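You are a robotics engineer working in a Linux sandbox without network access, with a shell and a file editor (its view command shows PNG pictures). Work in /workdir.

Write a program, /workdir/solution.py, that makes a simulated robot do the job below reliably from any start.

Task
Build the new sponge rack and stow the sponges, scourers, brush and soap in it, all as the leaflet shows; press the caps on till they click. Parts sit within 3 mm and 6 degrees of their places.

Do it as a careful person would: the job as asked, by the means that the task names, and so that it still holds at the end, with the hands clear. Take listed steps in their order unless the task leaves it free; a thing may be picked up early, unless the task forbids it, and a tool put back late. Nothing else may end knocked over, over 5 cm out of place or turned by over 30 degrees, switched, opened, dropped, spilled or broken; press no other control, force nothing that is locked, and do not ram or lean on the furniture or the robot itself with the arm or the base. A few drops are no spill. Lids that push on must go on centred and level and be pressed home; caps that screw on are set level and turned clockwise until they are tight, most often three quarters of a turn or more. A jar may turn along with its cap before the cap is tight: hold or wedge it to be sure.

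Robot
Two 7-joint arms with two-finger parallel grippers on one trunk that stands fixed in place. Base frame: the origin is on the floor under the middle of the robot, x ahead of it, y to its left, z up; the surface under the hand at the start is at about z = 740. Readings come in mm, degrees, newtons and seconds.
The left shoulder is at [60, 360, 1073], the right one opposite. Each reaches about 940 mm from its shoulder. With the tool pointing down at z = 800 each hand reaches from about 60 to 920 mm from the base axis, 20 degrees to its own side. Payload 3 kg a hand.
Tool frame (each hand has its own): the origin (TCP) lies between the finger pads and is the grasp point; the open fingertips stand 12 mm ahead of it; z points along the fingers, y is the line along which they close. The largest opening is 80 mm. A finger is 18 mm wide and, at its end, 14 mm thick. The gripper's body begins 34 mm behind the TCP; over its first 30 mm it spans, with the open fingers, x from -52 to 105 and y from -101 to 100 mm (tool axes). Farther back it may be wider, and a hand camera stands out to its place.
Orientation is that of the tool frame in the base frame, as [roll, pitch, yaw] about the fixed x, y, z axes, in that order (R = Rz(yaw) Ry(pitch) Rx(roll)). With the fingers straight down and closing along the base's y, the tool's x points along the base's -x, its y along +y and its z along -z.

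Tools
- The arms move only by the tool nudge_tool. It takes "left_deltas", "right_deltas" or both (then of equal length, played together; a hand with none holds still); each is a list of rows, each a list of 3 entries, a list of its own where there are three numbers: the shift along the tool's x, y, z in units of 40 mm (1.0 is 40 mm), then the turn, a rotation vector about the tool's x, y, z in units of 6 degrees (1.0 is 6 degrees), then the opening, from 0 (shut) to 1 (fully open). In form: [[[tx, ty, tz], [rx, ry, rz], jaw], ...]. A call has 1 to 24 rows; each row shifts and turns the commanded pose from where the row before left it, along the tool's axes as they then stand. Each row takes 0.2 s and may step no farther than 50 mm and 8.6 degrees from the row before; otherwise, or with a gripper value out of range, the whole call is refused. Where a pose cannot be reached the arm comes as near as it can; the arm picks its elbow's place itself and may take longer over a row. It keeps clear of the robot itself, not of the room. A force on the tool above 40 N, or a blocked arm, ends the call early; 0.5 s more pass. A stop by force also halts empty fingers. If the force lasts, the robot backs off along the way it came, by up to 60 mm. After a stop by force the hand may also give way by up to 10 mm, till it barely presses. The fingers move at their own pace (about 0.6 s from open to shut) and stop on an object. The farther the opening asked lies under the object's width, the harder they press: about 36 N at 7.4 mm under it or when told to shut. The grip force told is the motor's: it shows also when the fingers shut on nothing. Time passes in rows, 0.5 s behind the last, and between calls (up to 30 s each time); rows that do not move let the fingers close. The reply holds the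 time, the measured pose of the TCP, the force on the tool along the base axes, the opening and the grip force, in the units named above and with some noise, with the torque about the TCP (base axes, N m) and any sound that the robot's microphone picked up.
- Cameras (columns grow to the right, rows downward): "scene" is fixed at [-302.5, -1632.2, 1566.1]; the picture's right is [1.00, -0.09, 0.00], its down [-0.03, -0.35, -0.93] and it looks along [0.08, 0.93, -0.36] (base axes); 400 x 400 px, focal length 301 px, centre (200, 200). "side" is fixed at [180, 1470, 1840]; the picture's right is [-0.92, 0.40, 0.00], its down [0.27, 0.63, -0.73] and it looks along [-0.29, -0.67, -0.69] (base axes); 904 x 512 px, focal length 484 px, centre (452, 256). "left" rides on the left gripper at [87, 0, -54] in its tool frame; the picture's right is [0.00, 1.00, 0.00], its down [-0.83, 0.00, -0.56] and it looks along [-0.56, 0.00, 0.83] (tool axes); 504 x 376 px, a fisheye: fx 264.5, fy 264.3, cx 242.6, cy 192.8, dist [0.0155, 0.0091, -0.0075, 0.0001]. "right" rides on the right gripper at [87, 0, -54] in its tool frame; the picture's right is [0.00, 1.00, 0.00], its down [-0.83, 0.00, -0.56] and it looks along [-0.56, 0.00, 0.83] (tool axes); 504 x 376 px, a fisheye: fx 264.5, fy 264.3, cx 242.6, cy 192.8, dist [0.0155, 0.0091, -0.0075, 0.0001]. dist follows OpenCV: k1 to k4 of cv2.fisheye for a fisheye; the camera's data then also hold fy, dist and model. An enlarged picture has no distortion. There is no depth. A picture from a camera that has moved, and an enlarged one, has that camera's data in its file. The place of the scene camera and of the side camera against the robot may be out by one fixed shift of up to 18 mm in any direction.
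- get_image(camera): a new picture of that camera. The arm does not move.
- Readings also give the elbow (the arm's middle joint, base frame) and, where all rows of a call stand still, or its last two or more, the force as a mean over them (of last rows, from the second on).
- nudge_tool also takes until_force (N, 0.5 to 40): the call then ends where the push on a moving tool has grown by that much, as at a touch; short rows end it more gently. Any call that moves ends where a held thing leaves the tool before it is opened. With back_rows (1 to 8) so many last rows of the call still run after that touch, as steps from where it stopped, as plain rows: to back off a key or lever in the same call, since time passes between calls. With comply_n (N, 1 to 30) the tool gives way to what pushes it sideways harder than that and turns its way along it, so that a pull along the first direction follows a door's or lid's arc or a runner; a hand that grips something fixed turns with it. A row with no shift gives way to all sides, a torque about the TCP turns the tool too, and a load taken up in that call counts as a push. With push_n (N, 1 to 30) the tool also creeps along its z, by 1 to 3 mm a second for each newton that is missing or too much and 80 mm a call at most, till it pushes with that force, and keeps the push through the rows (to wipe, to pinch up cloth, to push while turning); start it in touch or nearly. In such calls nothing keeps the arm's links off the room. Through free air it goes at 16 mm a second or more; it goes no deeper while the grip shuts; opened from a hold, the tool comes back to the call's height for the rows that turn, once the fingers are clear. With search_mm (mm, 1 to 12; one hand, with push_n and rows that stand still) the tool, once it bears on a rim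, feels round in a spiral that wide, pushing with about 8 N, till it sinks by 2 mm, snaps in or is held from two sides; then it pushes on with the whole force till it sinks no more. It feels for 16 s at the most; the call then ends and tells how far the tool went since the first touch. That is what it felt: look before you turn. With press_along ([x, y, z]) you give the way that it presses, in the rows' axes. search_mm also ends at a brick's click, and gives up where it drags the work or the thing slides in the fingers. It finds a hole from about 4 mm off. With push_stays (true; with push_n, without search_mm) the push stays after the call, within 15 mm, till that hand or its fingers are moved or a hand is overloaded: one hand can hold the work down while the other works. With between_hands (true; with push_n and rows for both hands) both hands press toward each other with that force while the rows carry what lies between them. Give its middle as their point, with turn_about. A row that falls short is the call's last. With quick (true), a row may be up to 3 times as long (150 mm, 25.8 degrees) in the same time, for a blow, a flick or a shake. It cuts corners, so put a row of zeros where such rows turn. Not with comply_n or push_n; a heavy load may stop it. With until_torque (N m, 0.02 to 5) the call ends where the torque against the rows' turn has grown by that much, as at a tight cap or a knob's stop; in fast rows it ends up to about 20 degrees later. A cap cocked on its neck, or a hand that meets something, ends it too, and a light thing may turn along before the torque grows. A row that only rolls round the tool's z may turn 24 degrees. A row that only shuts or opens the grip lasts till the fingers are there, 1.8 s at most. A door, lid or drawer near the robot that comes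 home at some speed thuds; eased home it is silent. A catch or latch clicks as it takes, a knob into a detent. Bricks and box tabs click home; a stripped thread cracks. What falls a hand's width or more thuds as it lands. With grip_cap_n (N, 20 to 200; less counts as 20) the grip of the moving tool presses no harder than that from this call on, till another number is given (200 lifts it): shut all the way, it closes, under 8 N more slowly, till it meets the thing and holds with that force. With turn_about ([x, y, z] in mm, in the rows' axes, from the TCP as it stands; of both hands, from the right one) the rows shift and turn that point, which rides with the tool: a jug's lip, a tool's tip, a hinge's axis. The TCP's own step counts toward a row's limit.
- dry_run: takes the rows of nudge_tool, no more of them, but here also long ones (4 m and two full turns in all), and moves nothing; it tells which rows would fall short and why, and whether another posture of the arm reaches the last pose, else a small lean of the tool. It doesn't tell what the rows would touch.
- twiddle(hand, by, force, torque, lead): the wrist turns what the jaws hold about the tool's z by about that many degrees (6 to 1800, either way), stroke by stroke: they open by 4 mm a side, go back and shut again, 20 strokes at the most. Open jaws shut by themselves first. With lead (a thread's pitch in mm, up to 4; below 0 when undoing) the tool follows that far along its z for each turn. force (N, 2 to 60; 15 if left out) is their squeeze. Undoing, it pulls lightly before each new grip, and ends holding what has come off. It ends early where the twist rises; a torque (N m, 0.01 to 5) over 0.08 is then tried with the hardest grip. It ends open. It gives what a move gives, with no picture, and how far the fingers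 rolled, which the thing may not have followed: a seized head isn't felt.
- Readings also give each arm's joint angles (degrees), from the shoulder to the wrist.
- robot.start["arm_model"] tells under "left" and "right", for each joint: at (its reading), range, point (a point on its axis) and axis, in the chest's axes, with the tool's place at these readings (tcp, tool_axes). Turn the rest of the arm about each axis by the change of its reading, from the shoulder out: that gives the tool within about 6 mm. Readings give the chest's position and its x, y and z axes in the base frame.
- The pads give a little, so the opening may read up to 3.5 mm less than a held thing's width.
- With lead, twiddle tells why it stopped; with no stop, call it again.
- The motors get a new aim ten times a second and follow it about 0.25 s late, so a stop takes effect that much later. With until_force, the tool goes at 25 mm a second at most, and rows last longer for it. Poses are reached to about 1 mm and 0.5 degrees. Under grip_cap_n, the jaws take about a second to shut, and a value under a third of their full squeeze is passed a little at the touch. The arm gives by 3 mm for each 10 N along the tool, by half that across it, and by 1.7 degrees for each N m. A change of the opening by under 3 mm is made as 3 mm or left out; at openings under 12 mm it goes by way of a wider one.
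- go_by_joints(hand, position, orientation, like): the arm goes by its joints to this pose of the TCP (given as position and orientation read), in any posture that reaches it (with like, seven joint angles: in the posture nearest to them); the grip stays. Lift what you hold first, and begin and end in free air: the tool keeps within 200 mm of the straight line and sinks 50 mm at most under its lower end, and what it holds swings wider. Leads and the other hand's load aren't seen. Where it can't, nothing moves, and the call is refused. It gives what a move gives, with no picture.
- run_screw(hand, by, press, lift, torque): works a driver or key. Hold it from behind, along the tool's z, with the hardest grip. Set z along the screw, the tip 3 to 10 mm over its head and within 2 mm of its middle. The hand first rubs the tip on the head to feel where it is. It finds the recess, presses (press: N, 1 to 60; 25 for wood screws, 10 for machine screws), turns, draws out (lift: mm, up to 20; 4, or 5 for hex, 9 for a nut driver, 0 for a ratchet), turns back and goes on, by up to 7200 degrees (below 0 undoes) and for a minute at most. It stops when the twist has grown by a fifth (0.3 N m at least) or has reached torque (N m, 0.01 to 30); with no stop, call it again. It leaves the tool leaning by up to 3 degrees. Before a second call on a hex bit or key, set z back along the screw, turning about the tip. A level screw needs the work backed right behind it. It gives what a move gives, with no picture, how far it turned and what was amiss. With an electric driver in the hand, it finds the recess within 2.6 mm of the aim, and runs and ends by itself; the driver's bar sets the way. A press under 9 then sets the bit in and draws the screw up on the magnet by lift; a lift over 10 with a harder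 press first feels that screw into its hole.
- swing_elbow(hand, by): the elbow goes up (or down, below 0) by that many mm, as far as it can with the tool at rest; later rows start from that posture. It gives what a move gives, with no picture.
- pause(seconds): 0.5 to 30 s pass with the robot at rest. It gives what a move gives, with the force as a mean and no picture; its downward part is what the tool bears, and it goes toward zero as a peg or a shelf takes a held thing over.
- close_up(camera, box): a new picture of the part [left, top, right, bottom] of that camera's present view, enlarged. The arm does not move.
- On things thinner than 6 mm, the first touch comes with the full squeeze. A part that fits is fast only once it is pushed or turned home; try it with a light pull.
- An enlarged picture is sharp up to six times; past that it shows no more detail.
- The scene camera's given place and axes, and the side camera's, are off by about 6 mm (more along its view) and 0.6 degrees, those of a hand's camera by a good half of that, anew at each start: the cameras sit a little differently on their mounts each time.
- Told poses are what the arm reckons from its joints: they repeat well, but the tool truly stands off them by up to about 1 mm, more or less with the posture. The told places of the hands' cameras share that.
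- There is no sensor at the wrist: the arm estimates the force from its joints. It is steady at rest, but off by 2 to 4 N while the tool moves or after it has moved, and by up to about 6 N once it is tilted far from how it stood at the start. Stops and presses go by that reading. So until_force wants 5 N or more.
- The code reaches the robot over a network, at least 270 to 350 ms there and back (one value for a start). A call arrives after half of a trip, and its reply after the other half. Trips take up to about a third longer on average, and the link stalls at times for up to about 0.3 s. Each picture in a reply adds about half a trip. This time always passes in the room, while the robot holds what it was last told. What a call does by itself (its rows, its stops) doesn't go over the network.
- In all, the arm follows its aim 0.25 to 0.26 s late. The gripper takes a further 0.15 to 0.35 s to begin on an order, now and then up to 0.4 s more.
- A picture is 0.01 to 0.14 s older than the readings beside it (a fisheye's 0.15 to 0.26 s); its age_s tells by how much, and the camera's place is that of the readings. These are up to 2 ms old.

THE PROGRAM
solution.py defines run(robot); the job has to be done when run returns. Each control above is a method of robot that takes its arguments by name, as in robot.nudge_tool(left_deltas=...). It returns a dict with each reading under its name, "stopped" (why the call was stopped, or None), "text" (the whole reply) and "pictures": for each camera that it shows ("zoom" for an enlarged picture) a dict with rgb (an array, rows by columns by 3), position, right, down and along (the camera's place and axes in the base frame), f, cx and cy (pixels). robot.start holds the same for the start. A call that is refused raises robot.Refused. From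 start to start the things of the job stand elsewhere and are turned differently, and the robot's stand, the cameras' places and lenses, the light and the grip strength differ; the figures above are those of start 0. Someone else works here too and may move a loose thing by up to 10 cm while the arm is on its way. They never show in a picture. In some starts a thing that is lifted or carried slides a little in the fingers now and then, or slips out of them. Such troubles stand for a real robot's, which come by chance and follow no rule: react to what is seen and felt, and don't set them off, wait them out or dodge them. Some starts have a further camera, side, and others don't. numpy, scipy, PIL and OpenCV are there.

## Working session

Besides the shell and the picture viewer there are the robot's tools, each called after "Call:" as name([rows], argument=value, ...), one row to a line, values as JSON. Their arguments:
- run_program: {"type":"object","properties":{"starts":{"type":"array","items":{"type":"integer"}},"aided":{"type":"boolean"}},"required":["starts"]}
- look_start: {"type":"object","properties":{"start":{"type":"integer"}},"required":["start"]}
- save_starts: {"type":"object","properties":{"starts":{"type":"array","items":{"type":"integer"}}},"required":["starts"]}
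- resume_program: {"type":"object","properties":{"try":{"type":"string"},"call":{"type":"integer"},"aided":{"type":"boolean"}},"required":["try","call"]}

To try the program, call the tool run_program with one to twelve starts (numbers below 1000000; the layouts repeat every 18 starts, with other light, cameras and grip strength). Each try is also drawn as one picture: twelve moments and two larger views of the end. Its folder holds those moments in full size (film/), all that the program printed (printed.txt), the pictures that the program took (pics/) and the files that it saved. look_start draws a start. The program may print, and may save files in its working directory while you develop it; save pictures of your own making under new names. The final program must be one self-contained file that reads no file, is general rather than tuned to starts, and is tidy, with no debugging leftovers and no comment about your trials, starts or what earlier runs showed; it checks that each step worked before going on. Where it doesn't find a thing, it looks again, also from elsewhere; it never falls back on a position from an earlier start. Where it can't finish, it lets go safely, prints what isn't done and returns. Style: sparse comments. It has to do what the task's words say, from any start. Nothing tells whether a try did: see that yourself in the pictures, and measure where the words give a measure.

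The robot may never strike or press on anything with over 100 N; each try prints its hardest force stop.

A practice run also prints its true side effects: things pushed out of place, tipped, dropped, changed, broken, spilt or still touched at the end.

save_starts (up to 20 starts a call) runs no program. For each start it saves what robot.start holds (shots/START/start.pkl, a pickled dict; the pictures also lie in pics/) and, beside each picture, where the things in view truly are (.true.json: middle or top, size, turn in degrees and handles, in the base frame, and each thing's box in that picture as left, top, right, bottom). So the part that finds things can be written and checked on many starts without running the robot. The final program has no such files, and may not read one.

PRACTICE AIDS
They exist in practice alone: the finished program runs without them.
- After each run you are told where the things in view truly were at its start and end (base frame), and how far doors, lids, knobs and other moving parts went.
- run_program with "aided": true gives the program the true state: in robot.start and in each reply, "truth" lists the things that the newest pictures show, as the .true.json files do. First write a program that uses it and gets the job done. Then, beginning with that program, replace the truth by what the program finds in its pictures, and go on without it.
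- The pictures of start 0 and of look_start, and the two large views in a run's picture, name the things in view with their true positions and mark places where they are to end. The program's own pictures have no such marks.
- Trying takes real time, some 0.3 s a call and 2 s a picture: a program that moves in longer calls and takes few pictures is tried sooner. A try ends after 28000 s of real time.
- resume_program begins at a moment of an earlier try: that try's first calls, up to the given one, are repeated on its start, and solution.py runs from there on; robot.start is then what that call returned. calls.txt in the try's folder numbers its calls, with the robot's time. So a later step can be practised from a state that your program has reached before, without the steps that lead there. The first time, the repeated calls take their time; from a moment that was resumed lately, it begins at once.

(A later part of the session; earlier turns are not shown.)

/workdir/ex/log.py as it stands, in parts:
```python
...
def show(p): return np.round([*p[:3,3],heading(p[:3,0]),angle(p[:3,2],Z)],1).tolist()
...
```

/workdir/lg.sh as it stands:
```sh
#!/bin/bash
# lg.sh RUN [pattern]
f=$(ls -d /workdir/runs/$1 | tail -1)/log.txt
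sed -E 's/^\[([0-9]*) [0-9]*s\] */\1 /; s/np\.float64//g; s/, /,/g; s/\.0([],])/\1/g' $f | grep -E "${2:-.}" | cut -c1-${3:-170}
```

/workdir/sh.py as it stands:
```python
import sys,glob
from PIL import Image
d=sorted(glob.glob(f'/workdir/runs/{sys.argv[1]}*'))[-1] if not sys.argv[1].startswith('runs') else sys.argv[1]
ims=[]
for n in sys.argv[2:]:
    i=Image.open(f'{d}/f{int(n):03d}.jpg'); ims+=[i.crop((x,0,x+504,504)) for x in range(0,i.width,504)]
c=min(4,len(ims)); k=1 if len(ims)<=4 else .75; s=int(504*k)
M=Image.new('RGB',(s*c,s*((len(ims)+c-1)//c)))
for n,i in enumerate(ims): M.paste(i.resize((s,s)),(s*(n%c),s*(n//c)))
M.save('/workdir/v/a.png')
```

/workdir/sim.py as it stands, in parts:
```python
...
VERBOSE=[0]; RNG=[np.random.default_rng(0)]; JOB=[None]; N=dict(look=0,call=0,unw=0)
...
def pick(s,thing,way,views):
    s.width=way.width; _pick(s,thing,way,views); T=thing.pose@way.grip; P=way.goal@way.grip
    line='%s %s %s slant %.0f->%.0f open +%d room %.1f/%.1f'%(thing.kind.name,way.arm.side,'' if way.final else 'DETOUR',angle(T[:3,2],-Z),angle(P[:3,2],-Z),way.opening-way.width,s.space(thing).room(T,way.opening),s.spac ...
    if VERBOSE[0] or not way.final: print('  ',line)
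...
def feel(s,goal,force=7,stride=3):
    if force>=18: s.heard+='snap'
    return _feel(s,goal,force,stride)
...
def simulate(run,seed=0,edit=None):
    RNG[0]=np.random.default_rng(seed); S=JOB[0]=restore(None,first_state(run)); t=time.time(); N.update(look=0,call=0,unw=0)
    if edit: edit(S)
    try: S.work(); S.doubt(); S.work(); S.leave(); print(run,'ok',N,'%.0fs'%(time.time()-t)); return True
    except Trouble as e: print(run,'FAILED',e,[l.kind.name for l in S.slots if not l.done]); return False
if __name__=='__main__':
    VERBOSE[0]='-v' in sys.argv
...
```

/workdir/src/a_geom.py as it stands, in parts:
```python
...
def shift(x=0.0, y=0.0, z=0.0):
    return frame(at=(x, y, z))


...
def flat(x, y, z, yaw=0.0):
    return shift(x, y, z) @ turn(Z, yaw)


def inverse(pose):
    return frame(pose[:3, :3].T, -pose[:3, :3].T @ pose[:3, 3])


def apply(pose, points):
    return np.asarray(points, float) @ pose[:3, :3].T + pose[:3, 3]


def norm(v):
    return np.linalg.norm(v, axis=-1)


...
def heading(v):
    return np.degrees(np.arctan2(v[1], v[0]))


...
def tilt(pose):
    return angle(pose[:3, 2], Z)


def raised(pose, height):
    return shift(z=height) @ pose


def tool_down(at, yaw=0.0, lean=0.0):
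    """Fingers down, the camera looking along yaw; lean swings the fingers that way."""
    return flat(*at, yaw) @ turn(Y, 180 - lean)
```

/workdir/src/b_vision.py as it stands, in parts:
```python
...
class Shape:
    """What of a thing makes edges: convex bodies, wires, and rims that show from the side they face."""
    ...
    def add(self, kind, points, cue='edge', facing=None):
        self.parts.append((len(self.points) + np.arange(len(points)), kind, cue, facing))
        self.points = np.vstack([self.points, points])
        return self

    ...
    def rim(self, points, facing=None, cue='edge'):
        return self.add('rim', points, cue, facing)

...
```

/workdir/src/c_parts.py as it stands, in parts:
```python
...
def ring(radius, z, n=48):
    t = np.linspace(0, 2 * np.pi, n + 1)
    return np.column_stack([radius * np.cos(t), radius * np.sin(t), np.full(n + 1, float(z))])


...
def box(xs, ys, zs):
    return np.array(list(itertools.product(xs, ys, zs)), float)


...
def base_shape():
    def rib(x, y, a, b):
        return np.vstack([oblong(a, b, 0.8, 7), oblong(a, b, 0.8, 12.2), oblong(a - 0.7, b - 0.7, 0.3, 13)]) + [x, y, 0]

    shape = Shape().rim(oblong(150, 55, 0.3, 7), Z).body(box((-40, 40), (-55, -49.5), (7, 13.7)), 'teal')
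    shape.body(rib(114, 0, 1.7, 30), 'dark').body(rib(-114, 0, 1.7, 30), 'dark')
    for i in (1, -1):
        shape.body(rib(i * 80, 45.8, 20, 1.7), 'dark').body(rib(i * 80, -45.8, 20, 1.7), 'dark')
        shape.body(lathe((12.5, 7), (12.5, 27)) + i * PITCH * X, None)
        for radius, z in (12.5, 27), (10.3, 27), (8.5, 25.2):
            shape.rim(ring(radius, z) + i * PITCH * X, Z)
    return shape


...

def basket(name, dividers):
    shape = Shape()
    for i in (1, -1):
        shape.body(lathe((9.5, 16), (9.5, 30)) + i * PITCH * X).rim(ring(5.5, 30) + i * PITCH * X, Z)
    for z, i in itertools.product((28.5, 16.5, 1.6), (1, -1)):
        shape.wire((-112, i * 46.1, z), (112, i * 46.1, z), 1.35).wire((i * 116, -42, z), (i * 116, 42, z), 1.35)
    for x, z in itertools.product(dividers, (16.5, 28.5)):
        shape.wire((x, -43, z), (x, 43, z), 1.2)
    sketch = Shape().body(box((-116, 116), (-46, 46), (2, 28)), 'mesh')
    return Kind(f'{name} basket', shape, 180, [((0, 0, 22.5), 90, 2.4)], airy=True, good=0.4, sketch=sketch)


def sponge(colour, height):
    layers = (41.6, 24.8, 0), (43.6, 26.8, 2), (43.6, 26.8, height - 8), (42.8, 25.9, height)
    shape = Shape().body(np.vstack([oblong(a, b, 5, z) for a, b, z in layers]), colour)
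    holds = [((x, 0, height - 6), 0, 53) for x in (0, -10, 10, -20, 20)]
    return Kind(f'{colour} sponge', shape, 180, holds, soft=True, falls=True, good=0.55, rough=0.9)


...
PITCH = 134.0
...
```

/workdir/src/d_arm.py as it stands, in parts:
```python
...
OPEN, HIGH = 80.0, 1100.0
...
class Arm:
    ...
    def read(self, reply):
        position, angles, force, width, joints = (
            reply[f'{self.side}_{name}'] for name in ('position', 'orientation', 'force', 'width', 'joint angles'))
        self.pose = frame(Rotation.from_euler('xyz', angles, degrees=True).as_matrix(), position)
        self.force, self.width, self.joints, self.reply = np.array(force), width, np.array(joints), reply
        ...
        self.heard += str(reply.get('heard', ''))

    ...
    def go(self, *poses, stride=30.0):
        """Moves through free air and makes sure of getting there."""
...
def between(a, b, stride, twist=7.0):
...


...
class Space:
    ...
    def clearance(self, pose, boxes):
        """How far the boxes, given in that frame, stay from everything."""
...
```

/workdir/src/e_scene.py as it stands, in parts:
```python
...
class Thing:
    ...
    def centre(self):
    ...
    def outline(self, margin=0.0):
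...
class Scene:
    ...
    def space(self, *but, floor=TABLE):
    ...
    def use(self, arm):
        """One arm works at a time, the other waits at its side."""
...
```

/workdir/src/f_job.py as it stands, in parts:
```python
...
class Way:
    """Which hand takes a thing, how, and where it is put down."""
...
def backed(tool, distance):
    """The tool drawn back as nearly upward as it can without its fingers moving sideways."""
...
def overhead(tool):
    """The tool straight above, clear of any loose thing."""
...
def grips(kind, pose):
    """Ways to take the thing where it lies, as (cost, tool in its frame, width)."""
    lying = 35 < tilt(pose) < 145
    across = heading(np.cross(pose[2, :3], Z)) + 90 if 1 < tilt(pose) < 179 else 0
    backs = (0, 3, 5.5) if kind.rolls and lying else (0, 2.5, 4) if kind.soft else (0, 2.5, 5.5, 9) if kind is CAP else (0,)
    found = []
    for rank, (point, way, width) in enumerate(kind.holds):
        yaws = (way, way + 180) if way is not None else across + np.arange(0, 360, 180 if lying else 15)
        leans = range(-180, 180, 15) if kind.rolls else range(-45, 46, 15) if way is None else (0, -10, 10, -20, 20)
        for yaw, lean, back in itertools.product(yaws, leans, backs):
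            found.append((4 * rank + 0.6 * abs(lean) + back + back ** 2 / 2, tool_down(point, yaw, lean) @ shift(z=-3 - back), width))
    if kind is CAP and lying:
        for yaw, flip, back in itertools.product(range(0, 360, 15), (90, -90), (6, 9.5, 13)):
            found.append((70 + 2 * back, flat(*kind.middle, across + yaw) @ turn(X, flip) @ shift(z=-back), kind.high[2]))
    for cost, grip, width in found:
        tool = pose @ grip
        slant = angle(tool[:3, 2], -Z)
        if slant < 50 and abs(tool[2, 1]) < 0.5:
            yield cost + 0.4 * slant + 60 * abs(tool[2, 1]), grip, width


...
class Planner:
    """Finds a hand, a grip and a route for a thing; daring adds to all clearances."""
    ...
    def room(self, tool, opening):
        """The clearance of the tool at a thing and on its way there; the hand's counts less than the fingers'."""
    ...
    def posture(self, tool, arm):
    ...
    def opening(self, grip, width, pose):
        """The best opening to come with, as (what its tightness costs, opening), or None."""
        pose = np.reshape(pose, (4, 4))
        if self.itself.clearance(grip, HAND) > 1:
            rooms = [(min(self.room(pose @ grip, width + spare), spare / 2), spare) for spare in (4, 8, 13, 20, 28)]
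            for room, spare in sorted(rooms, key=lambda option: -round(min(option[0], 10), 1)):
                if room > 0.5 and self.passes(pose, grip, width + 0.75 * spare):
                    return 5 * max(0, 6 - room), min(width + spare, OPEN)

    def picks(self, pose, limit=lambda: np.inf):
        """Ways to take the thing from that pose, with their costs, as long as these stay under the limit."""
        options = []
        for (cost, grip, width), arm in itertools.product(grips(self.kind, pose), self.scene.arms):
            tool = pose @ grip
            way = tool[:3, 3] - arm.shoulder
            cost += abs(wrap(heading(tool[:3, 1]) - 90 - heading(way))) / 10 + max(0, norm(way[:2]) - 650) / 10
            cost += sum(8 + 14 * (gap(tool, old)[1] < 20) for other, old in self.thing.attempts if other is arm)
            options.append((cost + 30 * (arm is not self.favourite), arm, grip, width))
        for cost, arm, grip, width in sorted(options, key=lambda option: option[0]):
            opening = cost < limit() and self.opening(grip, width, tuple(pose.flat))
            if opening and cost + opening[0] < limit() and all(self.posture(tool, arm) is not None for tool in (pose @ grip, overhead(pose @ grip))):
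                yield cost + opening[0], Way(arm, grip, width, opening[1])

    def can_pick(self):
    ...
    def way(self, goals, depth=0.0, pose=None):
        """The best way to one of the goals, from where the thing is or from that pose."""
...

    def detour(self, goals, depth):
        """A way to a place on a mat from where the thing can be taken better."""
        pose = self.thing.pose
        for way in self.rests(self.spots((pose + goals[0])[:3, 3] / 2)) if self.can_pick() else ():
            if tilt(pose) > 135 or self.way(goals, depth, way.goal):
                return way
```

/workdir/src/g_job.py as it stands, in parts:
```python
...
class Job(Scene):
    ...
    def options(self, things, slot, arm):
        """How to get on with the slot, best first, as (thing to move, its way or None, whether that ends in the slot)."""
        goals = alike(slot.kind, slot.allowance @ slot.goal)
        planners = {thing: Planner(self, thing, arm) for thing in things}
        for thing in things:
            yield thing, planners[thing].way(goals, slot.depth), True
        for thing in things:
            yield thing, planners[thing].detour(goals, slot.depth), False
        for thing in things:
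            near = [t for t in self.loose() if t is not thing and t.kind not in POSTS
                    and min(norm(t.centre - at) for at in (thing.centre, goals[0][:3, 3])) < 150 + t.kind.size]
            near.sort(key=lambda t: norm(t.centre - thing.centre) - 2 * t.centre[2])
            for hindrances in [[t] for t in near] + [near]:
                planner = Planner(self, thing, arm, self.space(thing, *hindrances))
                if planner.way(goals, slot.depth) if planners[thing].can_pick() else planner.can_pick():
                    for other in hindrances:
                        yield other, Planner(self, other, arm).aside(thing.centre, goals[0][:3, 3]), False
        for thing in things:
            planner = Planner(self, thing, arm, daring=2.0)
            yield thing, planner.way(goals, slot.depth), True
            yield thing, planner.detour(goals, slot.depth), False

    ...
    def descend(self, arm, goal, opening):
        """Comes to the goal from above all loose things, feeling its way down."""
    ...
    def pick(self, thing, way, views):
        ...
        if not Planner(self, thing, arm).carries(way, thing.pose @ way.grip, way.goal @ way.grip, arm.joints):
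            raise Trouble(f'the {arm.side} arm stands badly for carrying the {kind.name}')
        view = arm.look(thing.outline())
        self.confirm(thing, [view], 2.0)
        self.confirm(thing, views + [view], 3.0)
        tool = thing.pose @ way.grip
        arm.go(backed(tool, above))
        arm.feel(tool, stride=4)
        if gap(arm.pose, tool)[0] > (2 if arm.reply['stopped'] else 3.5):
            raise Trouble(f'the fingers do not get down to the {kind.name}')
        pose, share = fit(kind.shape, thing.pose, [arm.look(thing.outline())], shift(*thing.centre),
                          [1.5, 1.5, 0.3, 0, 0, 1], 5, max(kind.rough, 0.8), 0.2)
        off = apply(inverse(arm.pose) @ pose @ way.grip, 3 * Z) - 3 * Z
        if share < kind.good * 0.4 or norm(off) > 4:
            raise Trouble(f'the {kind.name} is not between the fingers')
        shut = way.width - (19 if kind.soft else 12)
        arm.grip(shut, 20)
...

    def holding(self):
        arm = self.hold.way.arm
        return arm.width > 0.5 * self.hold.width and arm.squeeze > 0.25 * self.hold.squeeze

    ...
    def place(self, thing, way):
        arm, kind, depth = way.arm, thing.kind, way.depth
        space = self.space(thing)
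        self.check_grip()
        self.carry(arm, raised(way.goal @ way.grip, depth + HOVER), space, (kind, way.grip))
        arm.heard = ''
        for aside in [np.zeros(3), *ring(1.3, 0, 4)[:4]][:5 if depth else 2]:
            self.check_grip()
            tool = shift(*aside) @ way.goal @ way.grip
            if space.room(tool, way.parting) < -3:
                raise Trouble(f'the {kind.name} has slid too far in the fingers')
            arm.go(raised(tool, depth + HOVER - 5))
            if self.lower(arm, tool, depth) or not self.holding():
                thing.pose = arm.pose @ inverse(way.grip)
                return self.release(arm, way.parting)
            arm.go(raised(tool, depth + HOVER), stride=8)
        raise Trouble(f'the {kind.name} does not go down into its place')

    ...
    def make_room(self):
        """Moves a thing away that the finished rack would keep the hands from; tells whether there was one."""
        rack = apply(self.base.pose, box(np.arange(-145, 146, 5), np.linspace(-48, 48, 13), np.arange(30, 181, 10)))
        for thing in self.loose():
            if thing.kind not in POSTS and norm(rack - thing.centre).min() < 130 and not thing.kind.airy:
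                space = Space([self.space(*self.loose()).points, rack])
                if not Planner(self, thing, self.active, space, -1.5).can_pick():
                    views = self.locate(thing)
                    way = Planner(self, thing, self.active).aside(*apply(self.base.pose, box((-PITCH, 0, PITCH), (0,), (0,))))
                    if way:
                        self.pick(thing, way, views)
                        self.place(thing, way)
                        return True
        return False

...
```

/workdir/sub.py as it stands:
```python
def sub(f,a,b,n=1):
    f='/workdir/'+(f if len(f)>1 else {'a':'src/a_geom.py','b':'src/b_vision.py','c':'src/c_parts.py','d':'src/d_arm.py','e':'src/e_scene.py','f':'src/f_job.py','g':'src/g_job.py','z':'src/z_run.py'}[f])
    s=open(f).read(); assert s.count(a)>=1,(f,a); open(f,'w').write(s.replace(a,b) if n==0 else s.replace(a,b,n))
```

```bash
cd /workdir && cat sits.py; ./lg.sh 022_start23 'SITS|MISS|TROUB|SLID' 120 | tr '\n' ';'; echo; ./lg.sh 022_start23 . 180 | awk '/advance red/{f=1} /advance tall/{f=0} f' | grep -E 'red|TRUE|release' | head -40;  ./lg.sh 022_start13 . 180 | awk '/advance cap/{f=1} /advance scourer/{f=0} f' | grep -v -E ' fit (tall|short|red|green|blue|soap|brush|scourer|sponge b|yellow)' | head -100
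```

```text
import pickle,glob,re,sys,collections,os
import numpy as np
NAMES={'scourer':'wire scourer','brush':'pot brush','soap':'soap dispenser'}
XS={'drip pan':[0],'sponge basket':[0],'brush basket':[0],'short post':[-134,134],'tall post':[-134,134],'yellow sponge':[-58],'green sponge':[-58],'red sponge':[58],'blue sponge':[58],'scourer':[87,29],'brush':[-29],'soap':[-87]}
D=collections.defaultdict(list)
for pat in sys.argv[1:]:
  for r in sorted(glob.glob('runs/'+pat)):
    if not os.path.exists(r+'/t000.pkl'): continue
    L=open(r+'/log.txt').read().split('\n'); base=None; goal={}
    for f in sorted(glob.glob(r+'/t*.pkl'))[::10]:
        T=pickle.load(open(f,'rb')); T=T['things'] if isinstance(T,dict) else T
        base=base or next((t for t in T if t['name']=='rack base'),None)
    for i,l in enumerate(L):
        m=re.search(r'(SITS|MISS) (.*?) \[(.*?), (.*?)\]',l); p=re.search(r'refine .*?\[(.*?), (.*?),.* f(\d+)',L[i-1])
        if not m or not p or m[2]=='cap': continue
        T=pickle.load(open(f'{r}/t{int(p[3]):03d}.pkl','rb')); T=T['things'] if isinstance(T,dict) else T
        name=NAMES.get(m[2],m[2].replace(' sponge',' dish sponge')); est=np.array([float(p[1]),float(p[2])])
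        c=[t for t in T if t['name']==name]
        if not c: continue
        t=min(c,key=lambda t:np.linalg.norm(t['centre'][:2]-est)); a=np.radians(base['yaw'])
        err=min((np.array(t['centre'][:2])-base['centre'][:2]-x*np.array([np.cos(a),np.sin(a)]) for x in XS[m[2]]),key=np.linalg.norm)
        if np.linalg.norm(err)<8: D['sponge' if m[2].endswith(' sponge') else 'post' if 'post' in m[2] else 'basket' if 'basket' in m[2] else m[2]].append([*err,float(m[3]),float(m[4]),*(est-t['centre'][:2])])
for k,v in D.items():
    v=np.array(v); f=lambda a:'%s±%s'%(a.mean(0).round(1).tolist(),a.std(0).round(1).tolist())
    print('%-9s n%d true %s max %.1f | seen %s | seen-true %s | abs meas err %s'%(k,len(v),f(v[:,:2]),np.linalg.norm(v[:,:2],axis=1).max(),f(v[:,2:4]),f(v[:,2:4]-v[:,:2]),f(v[:,4:])))
217 TROUBLE in pick the left arm stands badly for carrying the drip pan;259 MISS drip pan [-1.4,1.2] 0.5 0.4;296 SITS drip pan [0.6,-0.2] 0.4 0.2;336 SITS short post [0.4,0.2] 0.6 0.0;375 SITS short post [-0.1,-0.6] 0.1 0.0;420 SITS sponge basket [-0.5,-0.2] 0.8 0.2;460 SITS yellow sponge [0.3,-0.2] 0.1 0.2;476 TROUBLE in pick the red sponge is no longer where it was;546 SITS red sponge [-1.4,-0.5] 0.4 1.7;628 SITS green sponge [-0.1,-0.7] 0.2 0.8;665 SITS blue sponge [-0.1,-0.4] 0.7 1.3;703 SITS tall post [0.2,-0.4] 0.1 0.0;726 grip SLID tall post [0.7] best 0.70 [0.2,0.1,-2.6] [0.2,-0.3,0] f218;739 SITS tall post [-0.1,0] 0.1 0.0;784 SITS brush basket [0.2,0.5] 1.4 0.1;821 SITS cap [0,0.1] 2.2 0.0;871 SITS cap [0.3,-0.4] 1.3 0.0;916 SITS scourer [0.4,1.3] 0.5 0.0;952 MISS scourer [1,2.7] 0.3 0.0;985 SITS scourer [-0.8,-1.3] 1.2 0.0;1021 MISS brush [-1.5,-1] 1.4 0.0;1056 MISS brush [-2,-0.4] 1.5 0.0;1090 SITS brush [-1.1,-0.1] 1.5 0.0;1130 MISS soap [-2.4,0.2] 0.1 1.9;1163 SITS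 soap [0.9,0.8] 0.8 0.3;1167 SITS cap [-0.9,0.2] 0.9 0.0;1171 SITS cap [-0.6,0.4] 0.3 0.0;1175 SITS scourer [0.1,1] 1.1 0.0;1179 SITS scourer [-1.1,-1.5] 1.5 0.0;1183 SITS brush [-1.3,-0] 1.5 0.0;1187 SITS soap [0.7,1.5] 1.3 0.2;
460 == advance red sponge 0
462 fit red sponge 1.00 [-0.5,-0.6,0] [-0,0,-0.2] f119
464 plan red sponge left  slant 3->10 yaw -97->-91 grip [1,-0,23] open 73 59 goal [556.5,88.8,774.2,88.9,0] 0.7s
472 refine red sponge [440.3,-309.1,746.8,82.5,8] 0.86 [0.4,0.1,0.6] f129
472 plan red sponge left  slant 2->10 yaw -97->-91 grip [1,-0,23] open 66 59 goal [556.5,88.9,774.3,88.9,0] 0.8s
476 refine red sponge [440.4,-311.4,747.4,82.7,0] 0.01 [0.1,-0.6,0.7] f130
476 TROUBLE in pick the red sponge is no longer where it was
477 == advance red sponge 1
479 fit red sponge 0.02 [0,0.1,-0] [-0,-0,-0] f132
488 refine red sponge [440.2,-310.6,747.3,82.7,0] 0.05 [-0.1,0.2,0.6] f141
488 SEARCH red sponge
500 cand red sponge [[398.4,-359.3,740.9,62,5.3],[392.1,-336.4,744.5,152.5,8.1],[424.4,-353.9,743.1,152.1,6.8]] 0s
504 refine red sponge [399.1,-360.1,739,61.9,0] 0.92 [-0.2,-0.3,-1.9] f142
504 plan red sponge right  slant 0->0 yaw 62->89 grip [10,0,24] open 73 59 goal [556.5,88.9,774.3,88.9,0] 0.9s
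518 refine red sponge [399.6,-359.4,738.5,61.8,0] 0.83 [0.5,0.7,-0.5] f144
518 plan red sponge right  slant 0->0 yaw 62->89 grip [10,0,21] open 73 59 goal [555.8,89.1,773.8,88.6,0] 0.8s
524 refine red sponge [398.1,-360,740.1,61.8,0] 0.99 [-1.6,-0.6,1.6] f145
524 refine red sponge [399.2,-359.5,739,61.8,0] 0.86 [1.2,0.5,-1.1] f146
527 fit red sponge 0.91 [-0.7,0.2,0.2] [-0,-0,0.4] f147
532 TRUE red dish sponge in tool [10.4,0.2,9.2] est [9.8,0,8.6] 62.0 0
532 grip red sponge [0.53] best 0.73 [-0.3,-0.3,-1.7] [0.3,-0.1,-0.1] f148
535 TRUE red dish sponge in tool [11.5,-0.4,9] est [9.8,-0,8.6] 89.0 0
535 grip red sponge [0.84] best 0.84 [-0.2,-0.7,-1.7] [0.3,0,-0.1] f149
538 release [-0.2 -1.8  4. ] width 35.2 thing [555.6,89.4,774.5,88.4,0.1]
542 == advance red sponge 2
546 refine red sponge [554.5,88.5,774.2,86.9,0] 0.95 [-1,-0.9,-0.3] f150
546 SITS red sponge [-1.4,-0.5] 0.4 1.7
576 TRUE soap dispenser in tool [0.9,-0.5,34.8] est [1.1,0,36.6] -90.0 1
578 TRUE soap dispenser in tool [0.2,0.1,36.2] est [1.1,-0,36.6] 2.0 1
581 release [ 0.   0.3 -1.2] width 21.2 thing [422.6,-119.8,749.7,-0.2,0]
615 TRUE green dish sponge in tool [-0.9,0.2,10.8] est [0.3,0,9.8] 102.0 0
617 TRUE green dish sponge in tool [-1.2,-0.2,10.8] est [0.3,0,9.8] 89.0 0
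620 release [1.4 1.  2.8] width 35.0 thing [558.7,205.8,801.9,89.2,0]
652 TRUE blue dish sponge in tool [0.3,-0.2,7.5] est [0.7,0,7] -58.0 0
654 TRUE blue dish sponge in tool [0.2,-0.5,7.5] est [0.7,0,7] -91.0 0
657 release [-0.3 -1.6  1.8] width 35.2 thing [556.4,89,797.4,88.5,0.2]
663 == advance cap 0
668 fit cap 0.74 [0.3,0.4,0] [0,-0,0] f179
668 plan cap right  slant 15->75 yaw 90->-25 grip [-0,6,13] open 25 27 goal [627.3,247.3,897.7,61.1,0] 1.0s
672 refine tall post [626.6,247.2,799.8,1.6,0] 0.75 [-0.6,-0.1,0] f180
674 rearrange right [-52,43,79,141,-55,35,-21]
676 rearranged right [28,-12,8,127,2,64,-55]
678 refine cap [451.8,-79.3,749.5,-179.5,90] 0.69 [0.1,0.1,0.3] f181
678 plan cap right  slant 30->60 yaw -269->-268 grip [-0,5,14] open 25 27 goal [626.6,247.2,897.7,-178.9,0] 0.8s
682 refine cap [450.9,-79.5,749.7,180,90] 0.73 [-0.8,-0.2,0.1] f182
682 refine cap [451.4,-79.5,749.9,-179.8,90] 0.70 [0.4,-0,0.2] f183
685 fit cap 0.86 [-0.7,-0.1,0] [0,-0,0] f184
689 picked width 21.0 29.4
690 TRUE pot brush in tool [104.9,76.7,92.3] est [1.2,0,7.4] 150.0 18
690 grip cap [0.71] best 0.71 [-0.1,0.1,0.2] [-1,0,-0] f185
693 TRUE tall post in tool [87,0,55.2] est [1.2,0,7.4] -89.0 0
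693 grip cap [0.48] best 0.49 [-0.1,0.1,-1.2] [-1,-0,0] f186
696 right in row 4 (right hand): the force on the tool changed by as much as was a  [627.6,242.6,927.8] [4.1,-3.3,-0.4] 21.0
697 right in row 5 (right hand): the force on the tool changed by as much as was a  [627.3,242.5,926.4] [4.8,-1.7,0.6] 21.0
698 right in row 5 (right hand): the force on the tool changed by as much as was a  [628.3,241.9,925.8] [3.1,-0.9,0.7] 21.0
700 TRUE tall post in tool [85.4,0.1,55.8] est [1.2,0,7.4] -89.0 0
700 grip cap [0.53] best 0.53 [0,-0.2,-0.4] [-1.4,-0.1,0] f187
703 right in row 5 (right hand): the force on the tool changed by as much as was a  [628.6,242,927.9] [4.8,-2.8,0] 21.0
704 right in row 5 (right hand): the force on the tool changed by as much as was a  [628.6,242.4,925.3] [4.7,-1.4,-0.4] 21.0
705 right in row 5 (right hand): the force on the tool changed by as much as was a  [628.6,242.4,925.1] [3.9,-0.4,-0.4] 21.0
707 TRUE tall post in tool [85.5,1.9,55.4] est [1.2,0,7.4] -89.0 0
707 grip cap [0.51] best 0.52 [-0,-0.1,-0.4] [-1.3,-0,0] f188
710 right in row 5 (right hand): the force on the tool changed by as much as was a  [627.2,243.5,928.4] [4,-1.1,0.2] 21.0
711 right in row 6 (right hand): the force on the tool changed by as much as was a  [627.4,243.2,925.6] [3.8,-1.8,0.6] 21.0
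712 right in row 5 (right hand): the force on the tool changed by as much as was a  [627.8,243.1,924.8] [3.5,-2.2,2.9] 21.0
714 TRUE tall post in tool [87,1,53.5] est [1.2,-0,7.4] -89.0 0
714 grip cap [0.49] best 0.53 [-0,-0.1,-0.4] [-1.1,-0,0] f189
717 right in row 4 (right hand): the force on the tool changed by as much as was a  [625.5,242.1,928.2] [2.8,-2.8,-0.5] 21.0
718 right in row 6 (right hand): the force on the tool changed by as much as was a  [625.9,242.5,926.8] [2.9,-2,1.1] 21.0
719 right in row 5 (right hand): the force on the tool changed by as much as was a  [626.2,241.9,925.5] [3.6,-1.7,0.5] 21.0
721 TRUE tall post in tool [86.7,-1.2,54.1] est [1.2,0,7.4] -89.0 0
721 grip cap [0.52] best 0.53 [-0,-0.1,-0.3] [-1.3,-0,0] f190
724 right in row 5 (right hand): the force on the tool changed by as much as was a  [627,240.4,928.1] [4.7,-2.5,1.8] 21.0
725 right in row 5 (right hand): the force on the tool changed by as much as was a  [626.6,240.5,926] [3.4,-1.5,2.6] 21.0
726 right in row 6 (right hand): the force on the tool changed by as much as was a  [627.2,239.8,924.7] [3.7,-2.3,1.2] 21.0
727 TROUBLE in advance the cap does not go down into its place
731 right in row 14 (right hand): the force on the tool changed by as much as was   [451.1,-65.4,765.4] [-0.4,0.6,-0.3] 21.0
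731 release [-0.4  0.6 -0.3] width 21.0 thing [451.1,-80,759.6,-179.6,89.9]
735 == advance cap 1
737 fit cap 0.14 [-0.4,0.1,-0] [0,-0,0] f192
741 refine cap [459.6,-69.3,763.8,-95,90] 0.19 [-1.3,1.8,4.3] f193
741 SEARCH cap
753 cand cap [[452,-46.9,757,-0.1,96.4],[448.4,-56.6,757.1,-89.1,87.2]] 0s
757 refine cap [450.9,-58.1,759.4,-0.6,180] 0.60 [-1.1,-1.4,-6.4] f194
757 plan cap right DETOUR slant 15->55 yaw 89->-180 grip [0,2,3] open 29 27 goal [415.8,108.2,765.7,90,110] 23.2s
761 refine tall post [626.6,246.7,799.9,1.6,0] 0.75 [-0.1,-0.5,0.1] f195
765 refine cap [450.7,-57.6,758.8,-0.6,180] 0.58 [-0.3,0.5,-0.5] f196
765 plan cap right DETOUR slant 15->55 yaw 89->-180 grip [0,2,3] open 29 27 goal [415.8,108.2,765.7,90,110] 22.5s
769 refine cap [450,-60,760.8,-0.9,180] 0.59 [-0.7,-2.4,2] f197
769 refine cap [450.4,-57.8,759.3,-0.8,180] 0.57 [0.4,2.2,-1.5] f198
772 fit cap 0.58 [-0.7,0,0] [0,-0,-0] f199
776 picked width 21.0 29.3
777 TRUE pot brush in tool [146.5,72.5,-9.9] est [1.4,0,7.7] 150.0 18
777 grip cap [0.53] best 0.53 [-0.1,-0.2,0.6] [-3.1,0.1,-0] f200
779 TRUE sponge basket in tool [109.8,-2.1,182.6] est [1.4,0,7.7] -89.0 0
779 grip cap [0.72] best 0.75 [0,-0.1,-0.5] [-0,-2.8,-0] f201
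782 release [ 6.1  0.8 -1.2] width 21.0 thing [416.3,107.8,765.4,90.1,110]
786 == advance cap 2
788 fit cap 0.76 [-1.7,-1.5,0] [-0,0,0] f202
788 plan cap left  slant 5->105 yaw 0->-104 grip [0,6,9] open 34 27 goal [626.6,246.7,897.8,-13.9,0] 2.4s
794 refine tall post [627.1,246.6,800.2,1.6,0] 0.87 [0.6,-0.1,0.3] f203
798 refine cap [411.2,105,760.1,90.6,90] 0.91 [-4.5,-2.7,-1.9] f204
798 plan cap left  slant 0->90 yaw 1->-93 grip [0,6,11] open 34 27 goal [627.1,246.6,897.9,1.1,0] 0.7s
803 refine cap [409,104.5,761.7,90.8,90] 0.85 [-2.2,-0.5,1.6] f205
803 refine cap [410.9,104.8,759.7,90.5,90] 0.85 [1.9,0.3,-2] f206
806 fit cap 0.73 [0.2,-0.3,0.1] [0,0,-0] f207
810 picked width 21.0 29.1
811 TRUE sponge basket in tool [-207.9,5.9,24.4] est [1.1,0,5.4] -89.0 0
811 grip cap [0.68] best 0.68 [-0.6,-0,0.5] [-0,1.6,-0.1] f208
814 TRUE tall post in tool [98.2,-0.3,6.5] est [3.1,0,3.9] -89.0 0
814 grip SLID cap [0.89] best 0.89 [0.1,1.5,-1.9] [1.7,-0.1,0] f209
817 left in row 8 (left hand): the force on the tool changed by as much as was as  [627,250.8,911.7] [-2,-3.2,1.6] 21.0
817 release [-2.  -3.2  1.6] width 21.0 thing [626.8,246.8,898.9,1.1,0.2]
821 == advance cap 3
821 rearrange left [-75,81,77,117,16,54,-111]
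823 rearranged left [2,-6,8,121,1,64,-83]
827 refine cap [627.2,246.1,899.5,0.8,0] 0.80 [0.4,-0.7,0.6] f210
827 SITS cap [0.1,-0.6] 1.6 0.0
831 left in row 12 (left hand): the force on the tool changed by as much as was a {'heard': 'snap'} [627.8,246.2,931.6] [0.1,-1.6,1.2] 0.0
834 PRESSED True
834 == advance cap 0
836 rearrange right [12,-48,-44,145,-32,76,28]
838 rearranged right [-40,-31,-0,145,0,66,-1]
840 fit cap 0.63 [-0.2,0.1,-0] [0,-0,0] f212
843 plan cap right DETOUR slant 30->40 yaw 35->-270 grip [0,6,1] open 29 27 goal [525.6,-189.1,765.7,0,110] 5.5s
848 refine tall post [632.7,-21.1,799.6,1.1,0] 0.71 [-0.2,-0.8,-0.2] f215
848 rearrange right [-27,36,64,103,-24,53,-47]
850 rearranged right [21,-6,9,121,1,65,-60]
854 refine cap [410,-380.6,758.7,-54.9,180] 0.59 [0,-0,0.2] f216
854 plan cap right DETOUR slant 30->40 yaw 35->-270 grip [0,6,1] open 29 27 goal [525.6,-189.1,765.7,0,110] 5.6s
854 rearrange right [17,-7,-21,154,-4,48,-180]
856 rearranged right [-8,-31,3,145,2,66,-40]
856 TROUBLE in pick no clear way for the right arm
856 == advance cap 1
858 fit cap 0.65 [-0.6,-0.1,0] [0,-0,0] f218
860 plan cap right DETOUR slant 30->40 yaw 65->-270 grip [3,5,1] open 29 27 goal [525.6,-189.1,765.7,-11.2,110] 5.6s
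```

```bash
cd /workdir && python sh.py 022_start13 182 185 186 187 && grep -E '^(69[2-9]|70[0-5]) ' runs/022_start13/joints.txt; ls runs/022_start13/film; grep -E '^69[3-8] ' runs/022_start13/calls.txt
```

```text
692 nudge_tool right [626.6, 242.7, 957.9] [-179.4, 60.0, -87.8] [8.6, 59.0, 50.0, 81.0, 30.0, 21.3, -90.0] [3.8, -2.2, -1.0] 21.0 29.9
694 nudge_tool right [626.1, 242.7, 952.1] [-179.4, 59.9, -87.7] [8.7, 59.6, 49.9, 80.9, 30.0, 21.2, -90.4] [4.5, -2.6, -1.6] 21.0 29.5
695 nudge_tool right [625.5, 243.1, 929.9] [-179.2, 59.1, -87.5] [9.5, 61.5, 49.2, 80.2, 29.3, 20.4, -91.2] [3.6, -1.1, 2.6] 21.0 29.5
696 nudge_tool right [627.6, 242.6, 927.8] [-179.4, 57.9, -87.8] [10.4, 61.0, 47.7, 79.6, 28.6, 21.0, -89.6] [4.1, -3.3, -0.4] 21.0 29.4
697 nudge_tool right [627.3, 242.5, 926.4] [-179.2, 57.3, -87.6] [10.8, 60.8, 47.1, 79.6, 28.3, 21.1, -89.0] [4.8, -1.7, 0.6] 21.0 29.4
698 nudge_tool right [628.3, 241.9, 925.8] [-179.5, 56.9, -87.9] [11.1, 60.6, 46.6, 79.3, 28.0, 21.5, -88.3] [3.1, -0.9, 0.7] 21.0 29.0
699 nudge_tool right [627.5, 241.2, 956.8] [179.7, 60.1, -88.7] [8.2, 59.4, 50.4, 81.0, 29.6, 21.5, -89.7] [4.7, -2.5, -2.2] 21.0 28.7
701 nudge_tool right [628.8, 240.9, 952.1] [179.8, 60.1, -88.6] [8.3, 60.0, 50.3, 80.7, 29.5, 21.4, -90.0] [3.3, -2.8, -1.6] 21.0 29.3
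702 nudge_tool right [628.1, 241.9, 930.2] [-179.9, 59.4, -88.2] [9.1, 61.9, 49.6, 79.8, 28.8, 20.7, -90.7] [3.8, -2.2, 4.9] 21.0 28.9
703 nudge_tool right [628.6, 242.0, 927.9] [-179.5, 58.0, -87.9] [10.2, 61.3, 48.1, 79.6, 28.0, 21.0, -89.3] [4.8, -2.8, 0.0] 21.0 29.4
704 nudge_tool right [628.6, 242.4, 925.3] [-179.6, 56.8, -88.0] [11.1, 60.9, 46.7, 79.1, 27.4, 21.5, -87.9] [4.7, -1.4, -0.4] 21.0 29.4
705 nudge_tool right [628.6, 242.4, 925.1] [-179.1, 56.7, -87.6] [11.2, 60.8, 46.6, 79.2, 27.2, 21.3, -87.9] [3.9, -0.4, -0.4] 21.0 28.9
00_0s.png
01_47s.png
02_129s.png
03_233s.png
04_373s.png
05_586s.png
06_901s.png
07_1120s.png
08_1382s.png
09_1700s.png
10_2224s.png
11_2674s.png
693 1626.9 s close_up
694 1628.8 s nudge_tool
695 1630.9 s nudge_tool
696 1632.6 s nudge_tool
697 1634.5 s nudge_tool
698 1636.5 s nudge_tool
```

View /workdir/v/a.png

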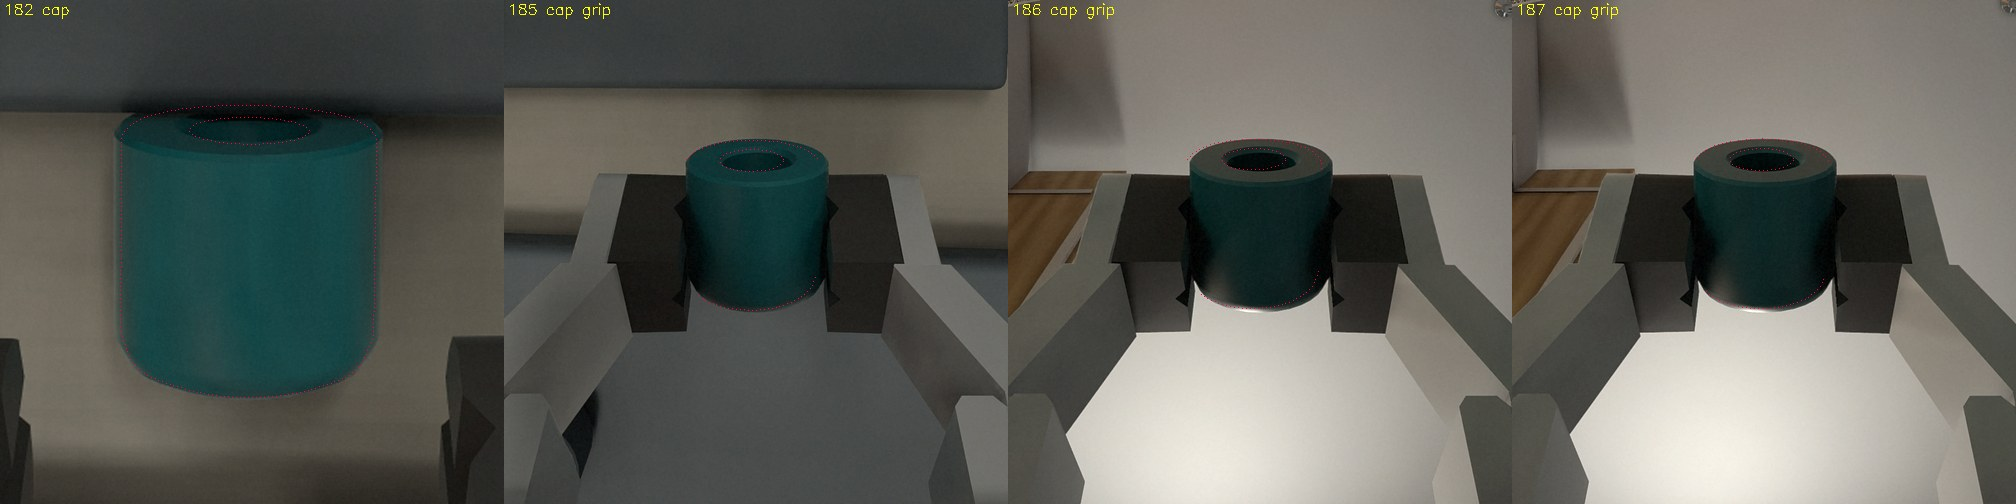

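```bash
cd /workdir && cat > /tmp/e.py <<'EOF'
from sub import sub
sub('c','''            shape.rim(ring(radius, z) + i * PITCH * X, Z)
    return shape
''','''            shape.rim(ring(radius, z) + i * PITCH * X, Z)
    return shape.add('wire', box((-150, 150), (-55, 55), (6, 7)), None)
''')
sub('c','''def basket(name, dividers):
    shape = Shape()
''','''def basket(name, dividers):
    shape = Shape().add('wire', box((-112, 112), (-44, 44), (2, 3)), None)
''')
sub('c','for x in (0, -10, 10, -20, 20)]','for x in (0, -10, 10, -20, 20, -29, 29, -38, 38)]')
sub('f','(90, -90), (6, 9.5, 13))','(90, -90), (6, 9.5, 13, 15))')
sub('f','for spare in (4, 8, 13, 20, 28)]','for spare in (8, 13, 4, 20, 28)]')
sub('f','''            options.append((cost + 30 * (arm is not self.favourite), arm, grip, width))
''','''            failures = sum(norm((tool - old)[:3, 3]) < 8 and abs(tool[:3, 1] @ old[:3, 1]) > 0.94 for _, old in self.thing.attempts)
            if failures < 2 or self.daring > 0:
                options.append((cost + 30 * (arm is not self.favourite), arm, grip, width))
''')
sub('f','''    def detour(self, goals, depth):''','''    def shove(self):
        """A way to slide a low thing with the shut fingertips, to where it can be taken."""
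        pose, hull = self.thing.pose, self.thing.outline()
        ground = cv2.convexHull(np.float32(np.vstack([*self.scene.fixed, self.scene.base.outline()])[:, :2]))
        lying = self.kind.rolls and 35 < tilt(pose) < 145
        yaws = heading(pose[:3, 2 if lying else 0]) + np.arange(0, 360, 180 if lying else 90 if self.kind.period else 30)
        for distance, yaw in itertools.product((40, 60, 80), yaws) if np.ptp(hull[:, 2]) < 45 else ():
            lane = flat(*self.thing.centre[:2], hull[:, 2].min(), yaw)
            low, high = (bound(apply(inverse(lane), hull), 0) for bound in (np.min, np.max))
            goal = shift(*distance * lane[:3, 0]) @ pose
            if (self.space.clearance(lane, np.column_stack([low * [0, 1, 0] + 6 * Z, high + distance * X])[None]) < -1
                    or cv2.pointPolygonTest(ground, goal[:2, 3].tolist(), False) < 0 or not any(self.picks(goal))):
                continue
            for height, flip, arm in itertools.product((17, 25), (0, 180), self.scene.arms):
                grip = inverse(pose) @ lane @ tool_down((low[0] - 13, 0, height), flip)
                path = between(pose @ grip, goal @ grip, 10) + [pose @ grip, overhead(pose @ grip)]
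                if all(self.room(tool, 0) > 1.5 and self.posture(tool, arm) is not None for tool in path):
                    return Way(arm, grip, 0, 0, goal=goal)

    def detour(self, goals, depth):''')
sub('g','''        for thing in things:
            planner = Planner(self, thing, arm, daring=2.0)
''','''        for thing in things:
            yield thing, not planners[thing].can_pick() and planners[thing].shove(), False
        for thing in things:
            planner = Planner(self, thing, arm, daring=2.0)
''')
sub('g','''    def holding(self):''','''    def shove(self, thing, way):
        arm = way.arm
        self.use(arm)
        self.descend(arm, thing.pose @ way.grip, 0)
        arm.feel(way.goal @ way.grip, 10, 4)
        clear = backed(arm.aim, 50)
        thing.pose = shift(*(arm.pose - thing.pose @ way.grip)[:2, 3]) @ thing.pose
        arm.go(clear, stride=8)
        arm.grip(OPEN)

    def holding(self):''')
sub('g','''        self.pick(thing, way, views)
        if thing in things:''','''        if not way.width:
            return self.shove(thing, way)
        self.pick(thing, way, views)
        if thing in things:''')
sub('g',"(2 if arm.reply['stopped'] else 3.5)","(2.5 if arm.reply['stopped'] else 3.5)")
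sub('g',"for aside in [np.zeros(3), *ring(1.3, 0, 4)[:4]][:5 if depth else 2]:","for aside in np.zeros(3), *ring(1.3 if depth else 2, 0, 4)[:4]:")
sub('g',"        clear = backed(arm.aim, 50)\n","")
sub('g',"        arm.go(clear, stride=8)\n","        arm.go(raised(arm.aim, 50), stride=8)\n")
EOF
python /tmp/e.py; cat ex/restore.py res.py; cat > t24.py <<'EOF'
exec(open('sim.py').read().split("if __name__")[0])
VERBOSE[0]=1
_sh=Job.shove
def shove(s,t,w): print('SHOVE',t.kind.name,w.arm.side,show(t.pose),show(w.goal)); _sh(s,t,w); t.true=t.pose
Job.shove=shove
def edit(S):
    g={t.kind.name:t for t in S.stock}
    g['yellow sponge'].pose=g['blue sponge'].pose@shift(float(sys.argv[2]),float(sys.argv[3]))
    print(show(g['yellow sponge'].pose),show(g['blue sponge'].pose))
simulate(sys.argv[1],0,edit)
EOF
(python t24.py 022_start17 17 -67 > /tmp/a.txt 2>&1 &) ; python t24.py 022_start17 2 -62 2>&1 | grep -v -E 'post|basket'; sleep 10;  grep -E 'sponge|ok|FAIL|Err|again' /tmp/a.txt
```

```text
def restore(robot,st):
    S=Job.__new__(Job); S.arms=[Arm.__new__(Arm) for _ in range(2)]; S.left,S.right=S.arms
    for a,d,l in zip(S.arms,st['arms'],st['lens']): a.__dict__.update(d); a.lens=l; a.robot=robot; a.reply={}
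    S.base,S.leaflet,S.stock=Thing(BASE),Thing(LEAFLET),[Thing(k) for k in STOCK]
    for t,(p,pl) in zip([S.base,S.leaflet]+S.stock,st['things']): t.pose,t.placed=p,pl
    S.mats,S.fixed=st['mats'],st['fixed']; S.clearings=st.get('clearings',6); bad=[k for k,m in enumerate(S.mats) if m[1].max()>200]; S.mats=[m for k,m in enumerate(S.mats) if k not in bad]; S.fixed=[m for k,m in enumerate(S.fixed) if k not in bad]; S.active=getattr(S,st['active']); S.hold=None
    S.clicked={S.stock[k] for k in st['clicked']}; S.steps=leaflet_steps(S.base); S.slots=sum(S.steps,[])
    for l,(k,n,d) in zip(S.slots,st['slots']): l.thing,l.tries,l.done=(None if k is None else S.stock[k]),n,d
    for l,a in zip(S.slots,st.get('allow',[])): l.allowance=a
    for l,a in zip(S.slots,st.get('placings',[])): l.placings=a
    return S
import sys,base64,zlib,subprocess
b=base64.b64encode(zlib.compress(open(f'runs/{sys.argv[1]}/state{sys.argv[2]}.pkl','rb').read()))
open('ex/tmp.py','w').write(open('ex/restore.py').read()+f'''
import base64,zlib
def run(robot):
    st=pickle.loads(zlib.decompress(base64.b64decode({b!r}))); CLOCK[0]=st['clock']
    S=restore(Spy(robot),st)
    try: S.take_stock=lambda:0; S.finish(); S.leave(); S.report()
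    except Exception as e: log('FAILED',traceback.format_exc())
''')
subprocess.run(['python','build.py','ex/log.py','ex/tmp.py'])
[554.7, -144.0, 750.0, 86.9, 0.0] [492.7, -142.6, 750.0, 86.9, 0.0]
   drip pan left  slant 10->10 open +8 room 2.3/4.5 part +6 grip [-1.0, -41.0, 17.0]
   scourer left DETOUR slant 0->0 open +13 room 8.0/13.6 part +6 grip [-0.0, -0.0, 23.0]
   scourer left DETOUR slant 0->0 open +20 room 10.2/13.6 part +6 grip [-0.0, 0.0, 23.0]
   soap left DETOUR slant 15->15 open +28 room 25.0/25.0 part +30 grip [-1.0, -0.0, 88.0]
   scourer left DETOUR slant 15->15 open +20 room 9.7/9.8 part +6 grip [1.0, 0.0, 23.0]
   scourer left DETOUR slant 0->0 open +13 room 7.0/7.2 part +6 grip [-0.0, -0.0, 23.0]
   scourer left DETOUR slant 0->0 open +13 room 8.8/8.9 part +6 grip [0.0, 0.0, 23.0]
   scourer left DETOUR slant 0->0 open +13 room 8.7/8.9 part +6 grip [0.0, 0.0, 23.0]
   scourer left DETOUR slant 0->0 open +8 room 7.1/7.2 part +6 grip [-0.0, -0.0, 23.0]
   scourer left DETOUR slant 0->0 open +13 room 8.9/8.9 part +6 grip [0.0, 0.0, 23.0]
   scourer left DETOUR slant 0->0 open +13 room 8.9/8.9 part +6 grip [0.0, 0.0, 23.0]
   scourer left DETOUR slant 0->0 open +13 room 7.2/7.2 part +6 grip [-0.0, -0.0, 23.0]
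   scourer left DETOUR slant 0->0 open +13 room 8.5/8.9 part +6 grip [0.0, 0.0, 23.0]
   scourer left DETOUR slant 0->0 open +13 room 8.8/8.9 part +6 grip [0.0, 0.0, 23.0]
   scourer left DETOUR slant 0->0 open +13 room 7.1/7.2 part +6 grip [-0.0, -0.0, 23.0]
   scourer left DETOUR slant 0->0 open +13 room 8.5/8.9 part +6 grip [0.0, 0.0, 23.0]
   scourer left DETOUR slant 0->0 open +13 room 8.8/8.9 part +6 grip [0.0, 0.0, 23.0]
   scourer left DETOUR slant 0->0 open +13 room 7.4/7.2 part +6 grip [-0.0, -0.0, 23.0]
   sponge basket left  slant 0->0 open +20 room 14.6/25.0 part +6 grip [0.0, 0.0, 26.0]
   yellow sponge left  slant 0->0 open +8 room 3.1/1.7 part +6 grip [38.0, -0.0, 25.0]
   red sponge right  slant 10->10 open +20 room 8.1/1.0 part +6 grip [39.0, 0.0, 23.0]
   green sponge right  slant 0->0 open +20 room 12.0/12.7 part +6 grip [29.0, 0.0, 25.0]
   blue sponge right  slant 0->0 open +20 room 7.3/4.6 part +6 grip [-0.0, 0.0, 19.0]
022_start17 ok {'look': 176, 'call': 432, 'unw': 12} 87s
```

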